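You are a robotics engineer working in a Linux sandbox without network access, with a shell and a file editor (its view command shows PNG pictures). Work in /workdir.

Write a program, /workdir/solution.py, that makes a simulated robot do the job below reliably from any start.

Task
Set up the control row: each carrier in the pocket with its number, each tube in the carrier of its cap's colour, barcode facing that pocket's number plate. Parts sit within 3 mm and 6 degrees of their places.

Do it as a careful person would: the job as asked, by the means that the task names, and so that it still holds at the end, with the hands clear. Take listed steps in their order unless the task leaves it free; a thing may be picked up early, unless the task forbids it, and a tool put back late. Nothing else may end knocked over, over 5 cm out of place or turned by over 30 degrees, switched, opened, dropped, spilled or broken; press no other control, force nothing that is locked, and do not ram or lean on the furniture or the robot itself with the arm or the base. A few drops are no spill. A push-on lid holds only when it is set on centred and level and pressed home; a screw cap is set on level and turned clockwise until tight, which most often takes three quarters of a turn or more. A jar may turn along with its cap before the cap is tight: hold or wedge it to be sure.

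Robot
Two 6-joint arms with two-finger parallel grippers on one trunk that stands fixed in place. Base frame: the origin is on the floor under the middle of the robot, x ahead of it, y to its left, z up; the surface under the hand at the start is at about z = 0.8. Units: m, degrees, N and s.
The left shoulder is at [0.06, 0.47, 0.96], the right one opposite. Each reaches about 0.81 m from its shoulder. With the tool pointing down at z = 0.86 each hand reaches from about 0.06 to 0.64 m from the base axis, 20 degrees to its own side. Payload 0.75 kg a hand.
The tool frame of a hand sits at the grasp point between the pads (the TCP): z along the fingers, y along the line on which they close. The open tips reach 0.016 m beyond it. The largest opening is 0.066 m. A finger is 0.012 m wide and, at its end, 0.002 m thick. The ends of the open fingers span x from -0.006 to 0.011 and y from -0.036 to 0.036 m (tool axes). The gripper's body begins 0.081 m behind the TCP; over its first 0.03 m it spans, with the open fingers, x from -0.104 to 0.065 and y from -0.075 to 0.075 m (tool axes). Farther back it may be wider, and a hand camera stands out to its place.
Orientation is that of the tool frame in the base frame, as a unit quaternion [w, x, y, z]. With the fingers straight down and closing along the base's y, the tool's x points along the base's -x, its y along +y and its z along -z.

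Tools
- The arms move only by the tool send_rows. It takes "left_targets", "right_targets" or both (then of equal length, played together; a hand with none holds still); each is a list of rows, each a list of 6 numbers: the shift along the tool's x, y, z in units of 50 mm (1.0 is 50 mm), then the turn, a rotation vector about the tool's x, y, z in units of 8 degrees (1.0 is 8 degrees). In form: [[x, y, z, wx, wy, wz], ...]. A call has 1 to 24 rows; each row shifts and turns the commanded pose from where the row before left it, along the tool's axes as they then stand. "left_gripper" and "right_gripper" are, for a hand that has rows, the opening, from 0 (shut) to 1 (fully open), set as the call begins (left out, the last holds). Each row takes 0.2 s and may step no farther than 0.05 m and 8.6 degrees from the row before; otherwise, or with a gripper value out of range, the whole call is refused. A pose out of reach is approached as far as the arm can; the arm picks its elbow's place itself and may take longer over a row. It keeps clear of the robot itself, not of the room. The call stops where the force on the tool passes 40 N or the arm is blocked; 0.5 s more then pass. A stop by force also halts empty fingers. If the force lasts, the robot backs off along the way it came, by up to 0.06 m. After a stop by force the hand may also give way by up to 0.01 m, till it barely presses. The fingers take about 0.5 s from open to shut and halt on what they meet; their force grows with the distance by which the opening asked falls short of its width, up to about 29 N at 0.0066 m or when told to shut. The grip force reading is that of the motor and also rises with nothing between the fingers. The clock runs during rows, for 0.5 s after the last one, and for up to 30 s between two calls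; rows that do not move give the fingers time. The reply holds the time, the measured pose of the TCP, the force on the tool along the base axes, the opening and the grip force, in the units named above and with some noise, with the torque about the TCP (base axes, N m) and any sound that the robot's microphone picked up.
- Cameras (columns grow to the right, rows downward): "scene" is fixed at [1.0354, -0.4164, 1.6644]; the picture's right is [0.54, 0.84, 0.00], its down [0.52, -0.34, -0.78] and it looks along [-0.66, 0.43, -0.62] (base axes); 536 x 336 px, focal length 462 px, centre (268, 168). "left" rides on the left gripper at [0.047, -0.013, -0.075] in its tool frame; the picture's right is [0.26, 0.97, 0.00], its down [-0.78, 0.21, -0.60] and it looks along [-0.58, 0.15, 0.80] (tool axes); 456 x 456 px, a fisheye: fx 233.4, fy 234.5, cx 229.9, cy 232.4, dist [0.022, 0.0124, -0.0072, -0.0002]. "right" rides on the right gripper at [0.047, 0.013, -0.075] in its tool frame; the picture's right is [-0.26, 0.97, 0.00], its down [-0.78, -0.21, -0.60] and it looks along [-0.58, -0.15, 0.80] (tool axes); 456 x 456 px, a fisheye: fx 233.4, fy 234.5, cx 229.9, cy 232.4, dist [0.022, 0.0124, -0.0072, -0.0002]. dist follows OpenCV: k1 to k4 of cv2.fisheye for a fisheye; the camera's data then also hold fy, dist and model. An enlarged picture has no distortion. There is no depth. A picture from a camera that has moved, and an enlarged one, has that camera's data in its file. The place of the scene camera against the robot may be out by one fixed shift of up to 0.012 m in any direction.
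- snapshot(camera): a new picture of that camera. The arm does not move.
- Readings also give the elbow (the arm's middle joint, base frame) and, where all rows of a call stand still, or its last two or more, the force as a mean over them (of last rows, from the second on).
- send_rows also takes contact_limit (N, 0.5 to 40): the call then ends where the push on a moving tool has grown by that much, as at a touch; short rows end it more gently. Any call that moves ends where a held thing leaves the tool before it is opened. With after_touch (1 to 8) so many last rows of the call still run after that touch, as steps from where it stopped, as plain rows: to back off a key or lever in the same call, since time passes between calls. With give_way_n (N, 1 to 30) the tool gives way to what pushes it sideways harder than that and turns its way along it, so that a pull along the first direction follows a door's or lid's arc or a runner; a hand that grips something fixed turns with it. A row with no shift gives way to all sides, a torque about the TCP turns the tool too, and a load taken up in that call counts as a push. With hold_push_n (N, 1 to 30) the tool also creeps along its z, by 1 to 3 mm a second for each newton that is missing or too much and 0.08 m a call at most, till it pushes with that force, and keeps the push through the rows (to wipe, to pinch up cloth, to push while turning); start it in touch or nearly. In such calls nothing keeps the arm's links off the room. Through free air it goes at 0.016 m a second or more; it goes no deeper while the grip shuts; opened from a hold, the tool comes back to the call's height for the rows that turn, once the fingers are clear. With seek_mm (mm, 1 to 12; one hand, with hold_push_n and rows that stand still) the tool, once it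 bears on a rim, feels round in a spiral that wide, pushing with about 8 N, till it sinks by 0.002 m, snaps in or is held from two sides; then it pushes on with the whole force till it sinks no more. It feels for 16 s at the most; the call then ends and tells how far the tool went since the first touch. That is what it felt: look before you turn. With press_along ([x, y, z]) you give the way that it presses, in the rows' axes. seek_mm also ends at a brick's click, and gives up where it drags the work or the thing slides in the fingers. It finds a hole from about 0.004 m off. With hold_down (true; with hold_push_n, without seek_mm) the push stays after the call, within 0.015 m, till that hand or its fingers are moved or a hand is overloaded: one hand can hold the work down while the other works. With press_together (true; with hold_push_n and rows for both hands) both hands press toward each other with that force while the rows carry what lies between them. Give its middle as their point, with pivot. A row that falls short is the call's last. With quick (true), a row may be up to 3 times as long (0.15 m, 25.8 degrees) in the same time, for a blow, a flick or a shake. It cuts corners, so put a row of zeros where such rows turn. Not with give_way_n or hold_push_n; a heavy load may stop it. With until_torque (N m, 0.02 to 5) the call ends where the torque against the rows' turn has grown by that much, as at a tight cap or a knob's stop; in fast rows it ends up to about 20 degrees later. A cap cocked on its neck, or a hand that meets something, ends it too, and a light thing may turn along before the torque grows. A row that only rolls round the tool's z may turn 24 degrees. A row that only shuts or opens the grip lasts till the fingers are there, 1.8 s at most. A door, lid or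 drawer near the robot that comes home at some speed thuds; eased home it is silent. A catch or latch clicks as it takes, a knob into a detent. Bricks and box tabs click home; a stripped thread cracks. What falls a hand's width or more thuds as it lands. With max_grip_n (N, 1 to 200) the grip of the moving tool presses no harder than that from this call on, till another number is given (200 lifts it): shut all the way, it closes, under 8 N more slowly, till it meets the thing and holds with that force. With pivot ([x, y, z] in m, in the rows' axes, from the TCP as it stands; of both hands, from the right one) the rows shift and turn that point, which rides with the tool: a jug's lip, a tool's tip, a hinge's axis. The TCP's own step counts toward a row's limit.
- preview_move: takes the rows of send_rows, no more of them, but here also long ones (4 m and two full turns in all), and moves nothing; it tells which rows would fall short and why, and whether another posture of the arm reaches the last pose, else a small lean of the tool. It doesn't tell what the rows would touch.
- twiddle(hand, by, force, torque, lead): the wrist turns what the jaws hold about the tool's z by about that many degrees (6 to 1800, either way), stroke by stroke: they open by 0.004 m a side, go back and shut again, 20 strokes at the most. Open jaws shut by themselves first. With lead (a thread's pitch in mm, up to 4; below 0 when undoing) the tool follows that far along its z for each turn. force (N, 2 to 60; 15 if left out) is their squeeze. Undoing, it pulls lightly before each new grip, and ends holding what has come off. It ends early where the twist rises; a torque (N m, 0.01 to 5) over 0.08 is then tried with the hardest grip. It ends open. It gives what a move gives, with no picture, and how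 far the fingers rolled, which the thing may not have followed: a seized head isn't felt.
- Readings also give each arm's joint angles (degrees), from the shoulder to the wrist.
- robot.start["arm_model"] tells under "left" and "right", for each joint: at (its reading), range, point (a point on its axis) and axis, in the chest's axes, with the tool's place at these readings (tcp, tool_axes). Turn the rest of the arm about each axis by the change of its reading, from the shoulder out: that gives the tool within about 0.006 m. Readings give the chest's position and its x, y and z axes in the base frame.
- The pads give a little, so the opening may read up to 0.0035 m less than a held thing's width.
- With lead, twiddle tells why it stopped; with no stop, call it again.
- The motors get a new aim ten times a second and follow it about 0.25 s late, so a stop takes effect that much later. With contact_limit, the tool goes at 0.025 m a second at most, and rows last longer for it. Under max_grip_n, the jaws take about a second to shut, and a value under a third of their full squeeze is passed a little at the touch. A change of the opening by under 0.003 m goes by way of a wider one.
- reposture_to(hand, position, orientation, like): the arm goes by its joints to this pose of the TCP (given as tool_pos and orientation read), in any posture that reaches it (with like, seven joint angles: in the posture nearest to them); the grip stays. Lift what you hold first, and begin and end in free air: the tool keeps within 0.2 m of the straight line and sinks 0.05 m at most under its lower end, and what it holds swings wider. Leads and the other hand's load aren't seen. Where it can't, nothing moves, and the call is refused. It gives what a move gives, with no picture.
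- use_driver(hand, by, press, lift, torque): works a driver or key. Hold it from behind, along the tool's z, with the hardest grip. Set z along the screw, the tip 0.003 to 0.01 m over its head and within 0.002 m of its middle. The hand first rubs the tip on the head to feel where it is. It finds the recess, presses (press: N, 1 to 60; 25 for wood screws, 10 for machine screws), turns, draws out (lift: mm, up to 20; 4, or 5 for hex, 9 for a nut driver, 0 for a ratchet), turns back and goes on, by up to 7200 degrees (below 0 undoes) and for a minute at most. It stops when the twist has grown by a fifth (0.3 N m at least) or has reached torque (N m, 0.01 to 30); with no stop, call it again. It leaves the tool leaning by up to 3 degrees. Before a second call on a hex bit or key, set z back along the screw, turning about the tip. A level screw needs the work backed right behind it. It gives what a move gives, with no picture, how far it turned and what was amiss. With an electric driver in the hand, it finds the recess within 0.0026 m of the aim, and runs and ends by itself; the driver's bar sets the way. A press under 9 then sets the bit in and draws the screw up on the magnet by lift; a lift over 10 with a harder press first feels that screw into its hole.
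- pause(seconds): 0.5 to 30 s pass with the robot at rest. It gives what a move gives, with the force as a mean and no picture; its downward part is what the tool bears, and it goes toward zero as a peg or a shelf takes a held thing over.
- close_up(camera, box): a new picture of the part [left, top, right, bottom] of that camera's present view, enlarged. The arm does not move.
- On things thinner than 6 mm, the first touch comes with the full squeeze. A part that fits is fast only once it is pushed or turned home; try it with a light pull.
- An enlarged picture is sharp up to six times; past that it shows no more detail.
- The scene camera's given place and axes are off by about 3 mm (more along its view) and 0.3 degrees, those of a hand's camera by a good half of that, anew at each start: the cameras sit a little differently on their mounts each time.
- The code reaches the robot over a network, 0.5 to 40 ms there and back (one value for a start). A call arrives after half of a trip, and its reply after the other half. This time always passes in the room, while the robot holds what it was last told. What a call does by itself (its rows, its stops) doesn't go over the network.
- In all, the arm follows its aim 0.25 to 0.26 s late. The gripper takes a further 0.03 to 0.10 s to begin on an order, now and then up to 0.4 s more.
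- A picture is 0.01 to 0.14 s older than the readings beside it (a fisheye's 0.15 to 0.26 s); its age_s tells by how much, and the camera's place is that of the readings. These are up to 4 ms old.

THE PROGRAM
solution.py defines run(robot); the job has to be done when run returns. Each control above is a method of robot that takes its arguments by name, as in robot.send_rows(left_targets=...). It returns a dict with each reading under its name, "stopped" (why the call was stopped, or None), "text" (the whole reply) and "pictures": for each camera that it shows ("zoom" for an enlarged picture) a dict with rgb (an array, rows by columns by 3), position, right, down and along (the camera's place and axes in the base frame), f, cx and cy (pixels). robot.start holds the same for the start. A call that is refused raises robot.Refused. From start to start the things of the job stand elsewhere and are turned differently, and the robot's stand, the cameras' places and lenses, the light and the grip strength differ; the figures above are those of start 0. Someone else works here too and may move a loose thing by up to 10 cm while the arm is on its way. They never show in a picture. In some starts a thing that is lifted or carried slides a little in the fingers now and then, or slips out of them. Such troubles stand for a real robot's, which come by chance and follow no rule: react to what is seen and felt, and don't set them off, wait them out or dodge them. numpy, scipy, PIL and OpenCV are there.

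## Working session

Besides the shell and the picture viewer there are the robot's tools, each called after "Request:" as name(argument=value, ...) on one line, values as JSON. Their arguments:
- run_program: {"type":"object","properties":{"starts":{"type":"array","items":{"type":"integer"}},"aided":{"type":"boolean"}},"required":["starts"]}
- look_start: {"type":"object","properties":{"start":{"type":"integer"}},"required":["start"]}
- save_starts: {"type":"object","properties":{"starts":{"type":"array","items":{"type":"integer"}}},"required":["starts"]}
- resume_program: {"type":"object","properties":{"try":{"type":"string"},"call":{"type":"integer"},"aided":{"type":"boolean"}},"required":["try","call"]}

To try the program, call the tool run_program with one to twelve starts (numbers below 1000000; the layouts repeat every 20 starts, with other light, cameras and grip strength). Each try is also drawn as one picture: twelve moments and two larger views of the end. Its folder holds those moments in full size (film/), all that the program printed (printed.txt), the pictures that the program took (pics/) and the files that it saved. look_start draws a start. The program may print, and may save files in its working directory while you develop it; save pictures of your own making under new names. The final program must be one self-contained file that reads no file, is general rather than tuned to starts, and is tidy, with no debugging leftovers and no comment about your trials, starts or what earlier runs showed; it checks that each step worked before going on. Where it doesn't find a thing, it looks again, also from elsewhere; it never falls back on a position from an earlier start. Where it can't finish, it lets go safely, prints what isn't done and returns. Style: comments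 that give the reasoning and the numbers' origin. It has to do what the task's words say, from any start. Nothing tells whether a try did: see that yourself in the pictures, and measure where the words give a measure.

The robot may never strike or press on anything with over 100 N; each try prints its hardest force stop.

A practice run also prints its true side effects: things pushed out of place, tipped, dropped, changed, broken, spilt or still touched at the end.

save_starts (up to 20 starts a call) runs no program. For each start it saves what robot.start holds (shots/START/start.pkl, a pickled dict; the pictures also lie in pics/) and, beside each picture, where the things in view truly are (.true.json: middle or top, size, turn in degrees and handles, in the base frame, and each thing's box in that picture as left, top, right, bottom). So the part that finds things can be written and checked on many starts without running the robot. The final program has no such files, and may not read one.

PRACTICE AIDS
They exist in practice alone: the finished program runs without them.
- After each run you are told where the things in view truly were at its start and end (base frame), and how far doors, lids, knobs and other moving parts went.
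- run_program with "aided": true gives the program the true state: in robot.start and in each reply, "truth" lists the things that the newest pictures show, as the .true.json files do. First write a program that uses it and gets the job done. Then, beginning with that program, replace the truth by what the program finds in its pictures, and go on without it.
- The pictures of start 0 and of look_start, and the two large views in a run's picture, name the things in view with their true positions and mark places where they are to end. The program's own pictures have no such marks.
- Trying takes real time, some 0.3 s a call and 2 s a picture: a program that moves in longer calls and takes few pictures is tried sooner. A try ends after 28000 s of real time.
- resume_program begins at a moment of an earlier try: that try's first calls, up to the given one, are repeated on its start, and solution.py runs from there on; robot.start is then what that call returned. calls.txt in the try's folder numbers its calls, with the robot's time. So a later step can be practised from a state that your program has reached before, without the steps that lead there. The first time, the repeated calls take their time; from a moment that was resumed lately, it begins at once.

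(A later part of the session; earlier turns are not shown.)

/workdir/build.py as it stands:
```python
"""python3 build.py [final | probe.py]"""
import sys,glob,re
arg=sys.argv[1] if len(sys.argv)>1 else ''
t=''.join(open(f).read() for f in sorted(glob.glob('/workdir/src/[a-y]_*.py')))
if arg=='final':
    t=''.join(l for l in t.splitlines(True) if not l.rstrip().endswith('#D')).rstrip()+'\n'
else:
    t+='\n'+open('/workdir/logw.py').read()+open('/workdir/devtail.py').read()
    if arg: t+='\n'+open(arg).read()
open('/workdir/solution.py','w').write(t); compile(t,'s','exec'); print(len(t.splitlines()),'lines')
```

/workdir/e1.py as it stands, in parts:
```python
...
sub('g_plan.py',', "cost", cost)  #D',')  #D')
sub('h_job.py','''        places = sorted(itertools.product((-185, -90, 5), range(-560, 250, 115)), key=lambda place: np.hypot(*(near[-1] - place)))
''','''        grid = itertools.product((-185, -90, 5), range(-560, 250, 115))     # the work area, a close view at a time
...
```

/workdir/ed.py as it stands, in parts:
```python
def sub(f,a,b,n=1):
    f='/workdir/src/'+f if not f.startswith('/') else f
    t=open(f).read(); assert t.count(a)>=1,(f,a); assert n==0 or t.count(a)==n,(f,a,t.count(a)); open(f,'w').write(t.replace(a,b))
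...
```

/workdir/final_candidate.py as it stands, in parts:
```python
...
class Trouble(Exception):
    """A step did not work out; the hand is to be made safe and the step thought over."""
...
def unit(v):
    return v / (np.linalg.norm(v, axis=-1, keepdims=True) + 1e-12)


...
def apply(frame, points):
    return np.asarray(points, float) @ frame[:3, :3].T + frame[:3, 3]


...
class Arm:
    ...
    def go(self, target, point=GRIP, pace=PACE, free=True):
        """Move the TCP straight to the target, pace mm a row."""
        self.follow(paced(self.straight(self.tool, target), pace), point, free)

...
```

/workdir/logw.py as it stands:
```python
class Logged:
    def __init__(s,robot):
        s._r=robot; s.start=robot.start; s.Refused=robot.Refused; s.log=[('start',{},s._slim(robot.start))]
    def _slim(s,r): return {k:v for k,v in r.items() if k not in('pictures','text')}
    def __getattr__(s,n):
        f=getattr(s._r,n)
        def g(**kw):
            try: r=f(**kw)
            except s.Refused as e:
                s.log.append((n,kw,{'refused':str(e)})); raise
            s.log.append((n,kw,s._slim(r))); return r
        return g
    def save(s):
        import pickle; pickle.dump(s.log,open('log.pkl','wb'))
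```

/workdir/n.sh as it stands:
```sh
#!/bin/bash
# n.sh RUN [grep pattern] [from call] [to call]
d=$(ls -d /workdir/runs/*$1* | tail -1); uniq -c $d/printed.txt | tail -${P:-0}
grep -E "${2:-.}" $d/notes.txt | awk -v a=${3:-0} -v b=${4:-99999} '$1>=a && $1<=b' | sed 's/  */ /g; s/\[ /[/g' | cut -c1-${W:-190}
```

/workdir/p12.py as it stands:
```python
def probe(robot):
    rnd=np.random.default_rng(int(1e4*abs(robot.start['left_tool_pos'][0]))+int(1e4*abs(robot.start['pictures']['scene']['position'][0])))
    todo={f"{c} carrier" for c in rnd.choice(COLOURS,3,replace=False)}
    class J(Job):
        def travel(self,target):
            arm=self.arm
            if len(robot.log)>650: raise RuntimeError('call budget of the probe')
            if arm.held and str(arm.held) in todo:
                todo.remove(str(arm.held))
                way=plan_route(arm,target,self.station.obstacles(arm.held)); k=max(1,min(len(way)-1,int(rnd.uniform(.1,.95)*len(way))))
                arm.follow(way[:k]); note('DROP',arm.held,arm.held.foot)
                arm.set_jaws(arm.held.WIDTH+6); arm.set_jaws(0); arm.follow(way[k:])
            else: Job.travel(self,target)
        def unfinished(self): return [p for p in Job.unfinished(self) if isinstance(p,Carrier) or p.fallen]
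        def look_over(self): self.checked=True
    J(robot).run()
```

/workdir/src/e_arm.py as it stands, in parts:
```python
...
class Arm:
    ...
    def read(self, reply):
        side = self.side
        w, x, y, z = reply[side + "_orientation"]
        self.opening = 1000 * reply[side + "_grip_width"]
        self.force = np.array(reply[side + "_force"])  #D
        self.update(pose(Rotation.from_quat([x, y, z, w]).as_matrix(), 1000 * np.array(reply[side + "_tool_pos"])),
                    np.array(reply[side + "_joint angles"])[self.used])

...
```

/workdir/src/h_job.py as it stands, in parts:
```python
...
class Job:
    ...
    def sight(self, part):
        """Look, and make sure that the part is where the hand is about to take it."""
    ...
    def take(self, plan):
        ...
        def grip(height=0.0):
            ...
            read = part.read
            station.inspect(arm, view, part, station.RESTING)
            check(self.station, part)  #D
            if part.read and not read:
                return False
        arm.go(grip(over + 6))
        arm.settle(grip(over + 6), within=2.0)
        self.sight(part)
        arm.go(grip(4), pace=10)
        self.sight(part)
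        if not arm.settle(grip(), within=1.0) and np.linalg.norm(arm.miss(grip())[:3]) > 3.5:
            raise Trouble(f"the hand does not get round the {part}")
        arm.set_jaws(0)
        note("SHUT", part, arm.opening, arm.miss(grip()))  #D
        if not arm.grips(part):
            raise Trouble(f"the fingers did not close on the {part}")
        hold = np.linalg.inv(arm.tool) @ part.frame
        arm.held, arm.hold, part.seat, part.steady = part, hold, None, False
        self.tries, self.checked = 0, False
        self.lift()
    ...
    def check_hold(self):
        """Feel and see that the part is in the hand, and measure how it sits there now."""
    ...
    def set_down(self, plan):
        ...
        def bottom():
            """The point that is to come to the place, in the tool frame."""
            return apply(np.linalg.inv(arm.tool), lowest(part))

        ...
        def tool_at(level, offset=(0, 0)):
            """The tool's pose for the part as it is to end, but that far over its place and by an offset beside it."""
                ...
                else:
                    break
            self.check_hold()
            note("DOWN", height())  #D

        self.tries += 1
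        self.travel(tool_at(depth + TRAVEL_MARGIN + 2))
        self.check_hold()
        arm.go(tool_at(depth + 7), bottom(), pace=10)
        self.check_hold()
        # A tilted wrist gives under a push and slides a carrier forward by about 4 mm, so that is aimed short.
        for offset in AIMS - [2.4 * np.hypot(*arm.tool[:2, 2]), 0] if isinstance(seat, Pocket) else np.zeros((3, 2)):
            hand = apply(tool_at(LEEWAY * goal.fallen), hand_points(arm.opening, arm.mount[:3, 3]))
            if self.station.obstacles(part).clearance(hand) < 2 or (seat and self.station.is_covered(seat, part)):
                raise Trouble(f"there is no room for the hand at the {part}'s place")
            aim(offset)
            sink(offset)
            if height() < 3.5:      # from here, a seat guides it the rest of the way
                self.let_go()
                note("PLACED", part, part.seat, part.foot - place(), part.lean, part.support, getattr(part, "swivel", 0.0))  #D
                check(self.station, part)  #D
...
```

```bash
cd /workdir && W=170 ./n.sh 034_start1049 'PLAN|TROUBLE|DROP|add|truth grey carrier' 150 385 | cut -c1-150 | head -50
```

```text
158 PLAN grey carrier right grey pocket [12.0 -116.0 4.3] [0.00 0.00 1.00] cost 5.41 h 35.00 tilt 36 60 40
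163 truth grey carrier at [-174.6 87.3 23.0] est-true [-0.62 -0.27 -0.16] tilt 0 est 0.18 yaw 145.00 label 55.00 est -0.00
166 truth grey carrier at [-174.6 87.3 23.0] est-true [-0.58 -0.42 -0.16] tilt 0 est 0.20 yaw 145.00 label 55.00 est -0.00
168 truth grey carrier at [-174.6 87.3 23.0] est-true [-0.76 -0.75 -0.12] tilt 0 est 0.20 yaw 145.00 label 55.00 est -0.00
172 truth grey carrier at [-176.6 86.3 25.0] est-true [-1.17 -1.46 0.56] tilt 0 est 0.75 yaw 144.00 label 54.00 est 0.11
174 TROUBLE the right arm did not get there (stopped in row 15 (right hand): the held thing left the tool; the commanded pose is now the measured one)
178 PLAN grey carrier right None [-185.0 20.0 0.0] [0.00 0.00 1.00] cost 28.76 h 35.00 tilt 60 20 45
181 TROUBLE the grey carrier is not where it was
187 add grey carrier [-116.4 -86.6 19.2] 93.63 54 0.81
187 truth grey carrier at [-110.6 -107.7 18.0] est-true [1.29 -0.78 -0.24] tilt 95 est 93.63 yaw 15.00 label -75.00 est 160.42
187 PLAN grey carrier right None [-185.0 20.0 0.0] [0.00 0.00 1.00] cost 21.18 h 35.00 tilt -48 -65 30
191 truth grey carrier at [-110.6 -107.7 18.0] est-true [0.34 -0.32 -1.47] tilt 95 est 97.32 yaw 15.00 label -75.00 est -178.42
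191 TROUBLE there is no room for the hand at the grey carrier
194 PLAN grey carrier right None [-85.0 -145.0 19.0] [-0.00 -1.00 0.00] cost 33.63 h 35.00 tilt 12 110 90
198 truth grey carrier at [-110.6 -107.7 18.0] est-true [0.50 -0.22 -1.83] tilt 95 est 94.71 yaw 15.00 label -75.00 est -173.50
200 truth grey carrier at [-110.6 -107.7 18.0] est-true [0.90 -0.45 -1.78] tilt 95 est 94.70 yaw 15.00 label -75.00 est -173.87
202 truth grey carrier at [-110.6 -107.7 18.0] est-true [0.66 0.02 -1.37] tilt 95 est 94.40 yaw 15.00 label -75.00 est -172.73
209 TROUBLE the right arm did not get there (stopped in row 2 (right hand): the force on the tool passed its limit at 42 N (the readings are from afte
212 PLAN grey carrier right None [-85.0 -145.0 19.0] [-0.00 -1.00 0.00] cost 37.24 h 35.00 tilt -12 -75 -90
216 truth grey carrier at [-109.6 -107.7 18.0] est-true [0.99 -1.08 -1.38] tilt 95 est 94.51 yaw 15.00 label -75.00 est -173.26
220 truth grey carrier at [-109.6 -107.7 18.0] est-true [0.85 -0.90 -0.89] tilt 95 est 93.95 yaw 15.00 label -75.00 est -172.16
222 truth grey carrier at [-109.6 -107.7 18.0] est-true [1.10 -0.76 -0.27] tilt 95 est 93.47 yaw 15.00 label -75.00 est -173.69
228 TROUBLE the hand does not get round the grey carrier
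231 PLAN grey carrier right None [-185.0 20.0 0.0] [0.00 0.00 1.00] cost 26.74 h 35.00 tilt -48 -65 30
232 TROUBLE there is no room for the hand at the grey carrier
234 PLAN grey carrier right None [-185.0 0.0 0.0] [0.00 0.00 1.00] cost 28.20 h 35.00 tilt 54 115 175
235 TROUBLE there is no room for the hand at the grey carrier
237 PLAN grey carrier right None [-185.0 20.0 0.0] [0.00 0.00 1.00] cost 29.88 h 35.00 tilt -48 -65 30
238 TROUBLE there is no room for the hand at the grey carrier
240 PLAN grey carrier right None [-185.0 0.0 0.0] [0.00 0.00 1.00] cost 31.79 h 35.00 tilt 54 115 175
241 TROUBLE there is no room for the hand at the grey carrier
243 PLAN grey carrier right None [-185.0 20.0 0.0] [0.00 0.00 1.00] cost 33.54 h 35.00 tilt -48 -65 30
244 TROUBLE there is no room for the hand at the grey carrier
246 PLAN grey carrier right None [-185.0 0.0 0.0] [0.00 0.00 1.00] cost 35.07 h 35.00 tilt 54 115 175
247 TROUBLE there is no room for the hand at the grey carrier
249 PLAN grey carrier right None [-185.0 20.0 0.0] [0.00 0.00 1.00] cost 36.70 h 35.00 tilt -42 -65 30
250 TROUBLE there is no room for the hand at the grey carrier
252 PLAN grey carrier right None [-185.0 0.0 0.0] [0.00 0.00 1.00] cost 38.50 h 35.00 tilt 54 115 175
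253 TROUBLE there is no room for the hand at the grey carrier
255 PLAN grey carrier right None [-85.0 -145.0 19.0] [-0.00 -1.00 0.00] cost 38.83 h 35.00 tilt 6 115 90
259 truth grey carrier at [-108.6 -107.7 18.0] est-true [-0.2 0.3 -2.0] tilt 95 est 95.02 yaw 16.00 label -74.00 est -176.29
263 truth grey carrier at [-108.6 -107.7 18.0] est-true [-0.1 1.3 -2.8] tilt 95 est 96.08 yaw 16.00 label -74.00 est -178.70
263 TROUBLE there is no room for the hand at the grey carrier
266 PLAN grey carrier right None [-185.0 20.0 0.0] [0.00 0.00 1.00] cost 41.63 h 35.00 tilt -48 -65 30
267 TROUBLE there is no room for the hand at the grey carrier
269 PLAN grey carrier right None [-115.3 -162.5 18.4] [0.87 -0.50 0.00] cost 44.11 h 35.00 tilt -12 -70 -30
273 truth grey carrier at [-108.6 -107.7 18.0] est-true [0.17 -0.50 -0.99] tilt 95 est 95.21 yaw 16.00 label -74.00 est -175.87
276 truth grey carrier at [-108.6 -107.7 18.0] est-true [0.33 -0.12 0.47] tilt 95 est 94.37 yaw 16.00 label -74.00 est -173.79
278 truth grey carrier at [-108.6 -107.7 18.0] est-true [0.33 -0.50 -0.17] tilt 95 est 93.18 yaw 16.00 label -74.00 est -170.75
282 truth grey carrier at [-108.6 -106.7 108.0] est-true [1.33 -0.89 0.14] tilt 95 est 92.88 yaw 17.00 label -73.00 est -169.39
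```

```bash
cd /workdir && python3 - <<'E'
import glob,re,numpy as np,collections
C=collections.Counter()
for d in sorted(glob.glob('/workdir/runs/02[6-9]_*')+glob.glob('/workdir/runs/03[1-4]_*')):
    L=open(d+'/notes.txt').read().splitlines(); run=0
    for k,l in enumerate(L):
        m=re.match(r'(\d+) go \w+ by \[([^\]]*)\] miss \[([^\]]*)\].*F \[([^\]]*)\]',l)
        if not m:
            run=0; continue
        by,miss,F=(np.array(m.group(i).split(),float) for i in(2,3,4))
        if k+1<len(L) and ' down ' in L[k+1]: continue
        C['all']+=1
        if np.linalg.norm(miss[:3])>5 and np.linalg.norm(by[:3]-miss[:3])<1.5:
            run+=1; C[run]+=1; print(d[-13:],m.group(1),run,by[:3],miss[:3],F)
        else: run=0
print(C)
E
grep -n -A12 "def settle" src/e_arm.py
```

```text
031_start1036 196 1 [-1.7 -0.5 -5.1] [-0.7  0.5 -5.2] [ 2.7 -2.2  2.6]
031_start1039 566 1 [ 1.6 -0.8  7.5] [ 1.2 -1.3  6.4] [10.9 -9.6 -5.9]
034_start1048 57 1 [-0.1  1.   5.5] [0.8 0.9 6. ] [11.8 10.8 -1.8]
034_start1049 204 1 [-4.6  1.4 -8.8] [-5.1  1.1 -8.8] [-1.9 -4.  19.2]
034_start1049 205 2 [-5.   1.2 -8.9] [-4.7  1.9 -8.6] [-1.  -4.8 21.6]
034_start1049 206 3 [-4.7  1.9 -8.6] [-4.4  1.3 -8.5] [-5.5 -8.2 24.9]
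034_start1049 207 4 [-4.4  1.3 -8.5] [-4.6  0.9 -8.5] [-6.1 -8.7 28.8]
034_start1049 223 1 [-3.3  0.9 -7.3] [-3.2  0.5 -7.6] [-3.9 -4.5 22.3]
034_start1049 225 1 [-5.2  3.3 -7.2] [-5.7  3.4 -7.3] [-3.7 -6.5 25.4]
034_start1049 226 2 [-5.6  3.5 -7.3] [-6.   3.5 -7.3] [-1.  -4.6 29.2]
034_start1049 227 3 [-5.9  3.6 -7.3] [-6.1  3.8 -7.2] [ 2.1 -3.8 28.4]
034_start1049 228 4 [-6.   3.8 -7.2] [-5.3  3.  -7.1] [ 0.2 -6.3 31.1]
034_start1055 121 1 [-5.1 -2.2 -6.6] [-5.8 -1.7 -6.9] [ 6.9  5.  19. ]
034_start1055 124 1 [-4.4  2.9 -6.4] [-4.9  3.1 -6.7] [ 1.1 -5.4 23.5]
034_start1056 193 1 [-0.6 -0.3 -6.1] [-0.9  0.7 -5.7] [ 1.8 -2.2  4. ]
Counter({'all': 10948, 1: 9, 2: 2, 3: 2, 4: 2})
267:    def settle(self, target, point=GRIP, within=1.0, tries=6):
268-        """Go to the target and correct until the point is there; tells whether it got there."""
269-        for _ in range(tries):
270-            miss = self.miss(target, point)
271-            if max(np.hypot(*miss[:2]), abs(miss[2]) / 2, np.linalg.norm(miss[3:]) / 2) < within:
272-                return True
273-            self.go(target, point)
274-        return False
275-
276-    def grips(self, part):
277-        """Whether the jaws stand at this part's width; the pads give by up to 3.5 mm."""
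278-        return part.WAIST - 4.5 < self.opening < part.girth + 1.5
279-
```

```bash
cd /workdir && python3 - <<'E'
from ed import *
sub('e_arm.py','''        for _ in range(tries):
            miss = self.miss(target, point)
            if max(np.hypot(*miss[:2]), abs(miss[2]) / 2, np.linalg.norm(miss[3:]) / 2) < within:
                return True
''','''        miss = np.zeros(6)
        for _ in range(tries):
            before, miss = miss, self.miss(target, point)
            if max(np.hypot(*miss[:2]), abs(miss[2]) / 2, np.linalg.norm(miss[3:]) / 2) < within:
                return True
            if np.linalg.norm(miss[:3]) > 5 and np.linalg.norm((miss - before)[:3]) < 1.5:
                break       # more than friction holds it up, and further tries would only push harder
''')
sub('h_job.py','''        arm.go(grip(4), pace=10)
        self.sight(part)
''','''        arm.go(grip(4), pace=10)
        if unit(apply(arm.tool, arm.mount[:3, 3]) - part.grip_point) @ part.axis > -0.9:       # a sole shows no edges
            self.sight(part)
''')
sub('h_job.py','''        arm.go(tool_at(depth + 7), bottom(), pace=10)
        self.check_hold()
''','''        arm.go(tool_at(depth + 7), bottom(), pace=10)
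        self.check_hold()
        if isinstance(seat, Pocket) and part.count >= 30 and part.support < 1 / 3:      # poor light hides fewer edges
            raise Trouble(f"the {part} hangs askew in the fingers")
''')
E
python3 build.py final && awk 'length>120' solution.py; python3 unused.py; cp solution.py final_candidate.py; python3 build.py p12.py
```

```text
2075 lines
local local_edges {'eye'}
2165 lines
```

Request:
run_program(starts=[1056,1049,1053,1057], aided=true)

```text
start 1056: the program ran to its end; ended at 566 s after 361 calls; force stops 0; side effects: none; picture: runs/035_start1056/film.png
truly, at the start (base frame, m): red banded carrier middle [0.461, -0.002, 0.823], turned -84.0 degrees; yellow banded carrier middle [0.581, 0.228, 0.823], turned -94.0 degrees; green banded carrier middle [0.451, 0.256, 0.823], turned 73.0 degrees; blue banded carrier middle [0.348, 0.153, 0.823], turned -7.0 degrees; grey banded carrier middle [0.421, 0.162, 0.823], turned 66.0 degrees; red capped control tube middle [0.405, -0.078, 0.845], turned -40.0 degrees; yellow capped control tube middle [0.405, -0.166, 0.845], turned -125.0 degrees; green capped control tube middle [0.405, -0.034, 0.845], turned -80.0 degrees; blue capped control tube middle [0.405, -0.122, 0.845], turned -155.0 degrees
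truly, at the end (base frame, m): red banded carrier middle [0.568, 0.136, 0.828], turned -79.0 degrees; yellow banded carrier middle [0.559, 0.079, 0.828], turned -106.0 degrees; green banded carrier middle [0.554, 0.02, 0.828], turned 177.0 degrees; blue banded carrier middle [0.559, -0.037, 0.828], turned -18.0 degrees; grey banded carrier middle [0.567, -0.096, 0.828], turned 38.0 degrees; red capped control tube middle [0.405, -0.078, 0.845], turned -40.0 degrees; yellow capped control tube middle [0.405, -0.166, 0.845], turned -125.0 degrees; green capped control tube middle [0.405, -0.034, 0.845], turned -80.0 degrees; blue capped control tube middle [0.405, -0.122, 0.845], turned -155.0 degrees; flat-top tube carrier middle [0.659, -0.546, 0.913], turned -65.0 degrees
truly, parts that move: far left drawer slides from 0 (shut) to 360 (open) mm: 0 at the start, 0 to 0 on the way, 0 at the end
Trouble: the green carrier hangs askew in the fingers.
Trouble: the green carrier is not where it was.
Trouble: the left arm did not get there (stopped in row 11 (left hand): the held thing left the tool; the commanded pose is now the measured one).
Trouble: the green carrier is not where it was.
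The control row is set up.

start 1049: the program ran to its end; ended at 474 s after 307 calls; force stops 0; side effects: none; picture: runs/035_start1049/film.png
truly, at the start (base frame, m): red banded carrier middle [0.475, 0.12, 0.823], turned 24.0 degrees; yellow banded carrier middle [0.545, 0.213, 0.823], turned -16.0 degrees; green banded carrier middle [0.454, 0.022, 0.823], turned -119.0 degrees; blue banded carrier middle [0.431, 0.185, 0.823], turned 105.0 degrees; grey banded carrier middle [0.383, 0.109, 0.823], turned 145.0 degrees; red capped control tube middle [0.405, -0.078, 0.845], turned -40.0 degrees; yellow capped control tube middle [0.405, -0.166, 0.845], turned -125.0 degrees; green capped control tube middle [0.405, -0.034, 0.845], turned -80.0 degrees; blue capped control tube middle [0.405, -0.122, 0.845], turned -155.0 degrees; far left drawer middle [0.478, -0.006, 0.626], slid to 0.0 (shut 0.0, open 0.36)
truly, at the end (base frame, m): red banded carrier middle [0.567, 0.135, 0.828], turned 28.0 degrees; yellow banded carrier middle [0.559, 0.078, 0.828], turned 125.0 degrees; green banded carrier middle [0.555, 0.019, 0.828], turned -122.0 degrees; blue banded carrier middle [0.559, -0.037, 0.828], turned 113.0 degrees; grey banded carrier middle [0.568, -0.095, 0.828], turned 124.0 degrees; red capped control tube middle [0.405, -0.078, 0.845], turned -40.0 degrees; yellow capped control tube middle [0.405, -0.166, 0.845], turned -125.0 degrees; green capped control tube middle [0.405, -0.034, 0.845], turned -80.0 degrees; blue capped control tube middle [0.405, -0.122, 0.845], turned -155.0 degrees; flat-top tube carrier middle [0.659, -0.546, 0.913], turned -65.0 degrees
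truly, parts that move: far left drawer slides from 0 (shut) to 360 (open) mm: 0 at the start, 0 to 0 on the way, 0 at the end
Trouble: the yellow carrier slipped out of the fingers.
Trouble: the blue carrier slipped out of the fingers.
The control row is set up.

start 1053: the program ran to its end; ended at 387 s after 281 calls; force stops 0; side effects: none; picture: runs/035_start1053/film.png
truly, at the start (base frame, m): red banded carrier middle [0.427, 0.222, 0.823], turned -9.0 degrees; yellow banded carrier middle [0.292, 0.037, 0.823], turned -139.0 degrees; green banded carrier middle [0.369, 0.089, 0.823], turned 78.0 degrees; blue banded carrier middle [0.31, 0.257, 0.823], turned 44.0 degrees; grey banded carrier middle [0.315, 0.174, 0.823], turned -104.0 degrees; red capped control tube middle [0.305, -0.078, 0.845], turned -40.0 degrees; yellow capped control tube middle [0.305, -0.166, 0.845], turned -125.0 degrees; green capped control tube middle [0.305, -0.034, 0.845], turned -80.0 degrees; blue capped control tube middle [0.305, -0.122, 0.845], turned -155.0 degrees
truly, at the end (base frame, m): red banded carrier middle [0.466, 0.136, 0.828], turned -50.0 degrees; yellow banded carrier middle [0.459, 0.078, 0.828], turned -143.0 degrees; green banded carrier middle [0.454, 0.021, 0.828], turned 74.0 degrees; blue banded carrier middle [0.458, -0.037, 0.828], turned 119.0 degrees; grey banded carrier middle [0.468, -0.096, 0.828], turned -157.0 degrees; red capped control tube middle [0.305, -0.078, 0.845], turned -40.0 degrees; yellow capped control tube middle [0.305, -0.166, 0.845], turned -125.0 degrees; green capped control tube middle [0.305, -0.034, 0.845], turned -80.0 degrees; blue capped control tube middle [0.305, -0.122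, 0.845], turned -155.0 degrees; flat-top tube carrier middle [0.559, -0.546, 0.913], turned -65.0 degrees; sample tube middle [0.61, -0.539, 0.946], turned -30.0 degrees; funnel-mouth tube carrier middle [0.61, -0.539, 0.913], turned -80.0 degrees
truly, parts that move: middle left drawer slides from 0 (shut) to 360 (open) mm: 0 at the start, 0 to 0 on the way, 0 at the end; far left drawer slides from 0 (shut) to 360 (open) mm: 0 at the start, 0 to 0 on the way, 0 at the end
Trouble: the left arm did not get there (stopped in row 3 (left hand): the held thing left the tool; the commanded pose is now the measured one).
Trouble: the left arm did not get there (stopped in row 3 (left hand): the held thing left the tool; the commanded pose is now the measured one).
Trouble: the blue carrier slipped out of the fingers.
The control row is set up.

start 1057: the program ran to its end; ended at 316 s after 210 calls; force stops 0; side effects: none; picture: runs/035_start1057/film.png
truly, at the start (base frame, m): red banded carrier middle [0.344, 0.071, 0.823], turned 110.0 degrees; yellow banded carrier middle [0.353, 0.143, 0.823], turned -178.0 degrees; green banded carrier middle [0.245, -0.034, 0.823], turned -29.0 degrees; blue banded carrier middle [0.345, -0.033, 0.823], turned 130.0 degrees; grey banded carrier middle [0.465, 0.197, 0.823], turned -154.0 degrees; red capped control tube middle [0.305, -0.128, 0.845], turned -40.0 degrees; yellow capped control tube middle [0.305, -0.216, 0.845], turned -125.0 degrees; green capped control tube middle [0.305, -0.084, 0.845], turned -80.0 degrees; blue capped control tube middle [0.305, -0.172, 0.845], turned -155.0 degrees; flat-top tube carrier middle [0.559, -0.596, 0.913], turned -65.0 degrees; sample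 tube middle [0.61, -0.589, 0.946], turned -30.0 degrees; funnel-mouth tube carrier middle [0.61, -0.589, 0.913], turned -80.0 degrees; far left drawer middle [0.378, -0.056, 0.626], slid to 0.0 (shut 0.0, open 0.36)
truly, at the end (base frame, m): red banded carrier middle [0.468, 0.085, 0.828], turned 121.0 degrees; yellow banded carrier middle [0.459, 0.027, 0.828], turned 166.0 degrees; green banded carrier middle [0.455, -0.03, 0.828], turned -46.0 degrees; blue banded carrier middle [0.459, -0.088, 0.828], turned 140.0 degrees; grey banded carrier middle [0.468, -0.146, 0.828], turned 167.0 degrees; red capped control tube middle [0.305, -0.128, 0.845], turned -40.0 degrees; yellow capped control tube middle [0.305, -0.216, 0.845], turned -125.0 degrees; green capped control tube middle [0.305, -0.084, 0.845], turned -80.0 degrees; blue capped control tube middle [0.305, -0.172, 0.845], turned -155.0 degrees; flat-top tube carrier middle [0.559, -0.596, 0.913], turned -65.0 degrees; sample tube middle [0.61, -0.589, 0.946], turned -30.0 degrees; funnel-mouth tube carrier middle [0.61, -0.589, 0.913], turned -80.0 degrees
truly, parts that move: far left drawer slides from 0 (shut) to 360 (open) mm: 0 at the start, 0 to 0 on the way, 0 at the end
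Trouble: the yellow carrier slipped out of the fingers.
Trouble: the grey carrier slipped out of the fingers.
The control row is set up.
```

```bash
cd /workdir && python3 build.py final && cmp solution.py final_candidate.py && echo same; wc -l solution.py; python3 -c "import ast;ast.parse(open('/workdir/solution.py').read())" && echo parses; grep -n -E "open\(|pickle|truth|#D|imwrite|\.save\(" solution.py | head
```

```text
2075 lines
same
2075 solution.py
parses
```

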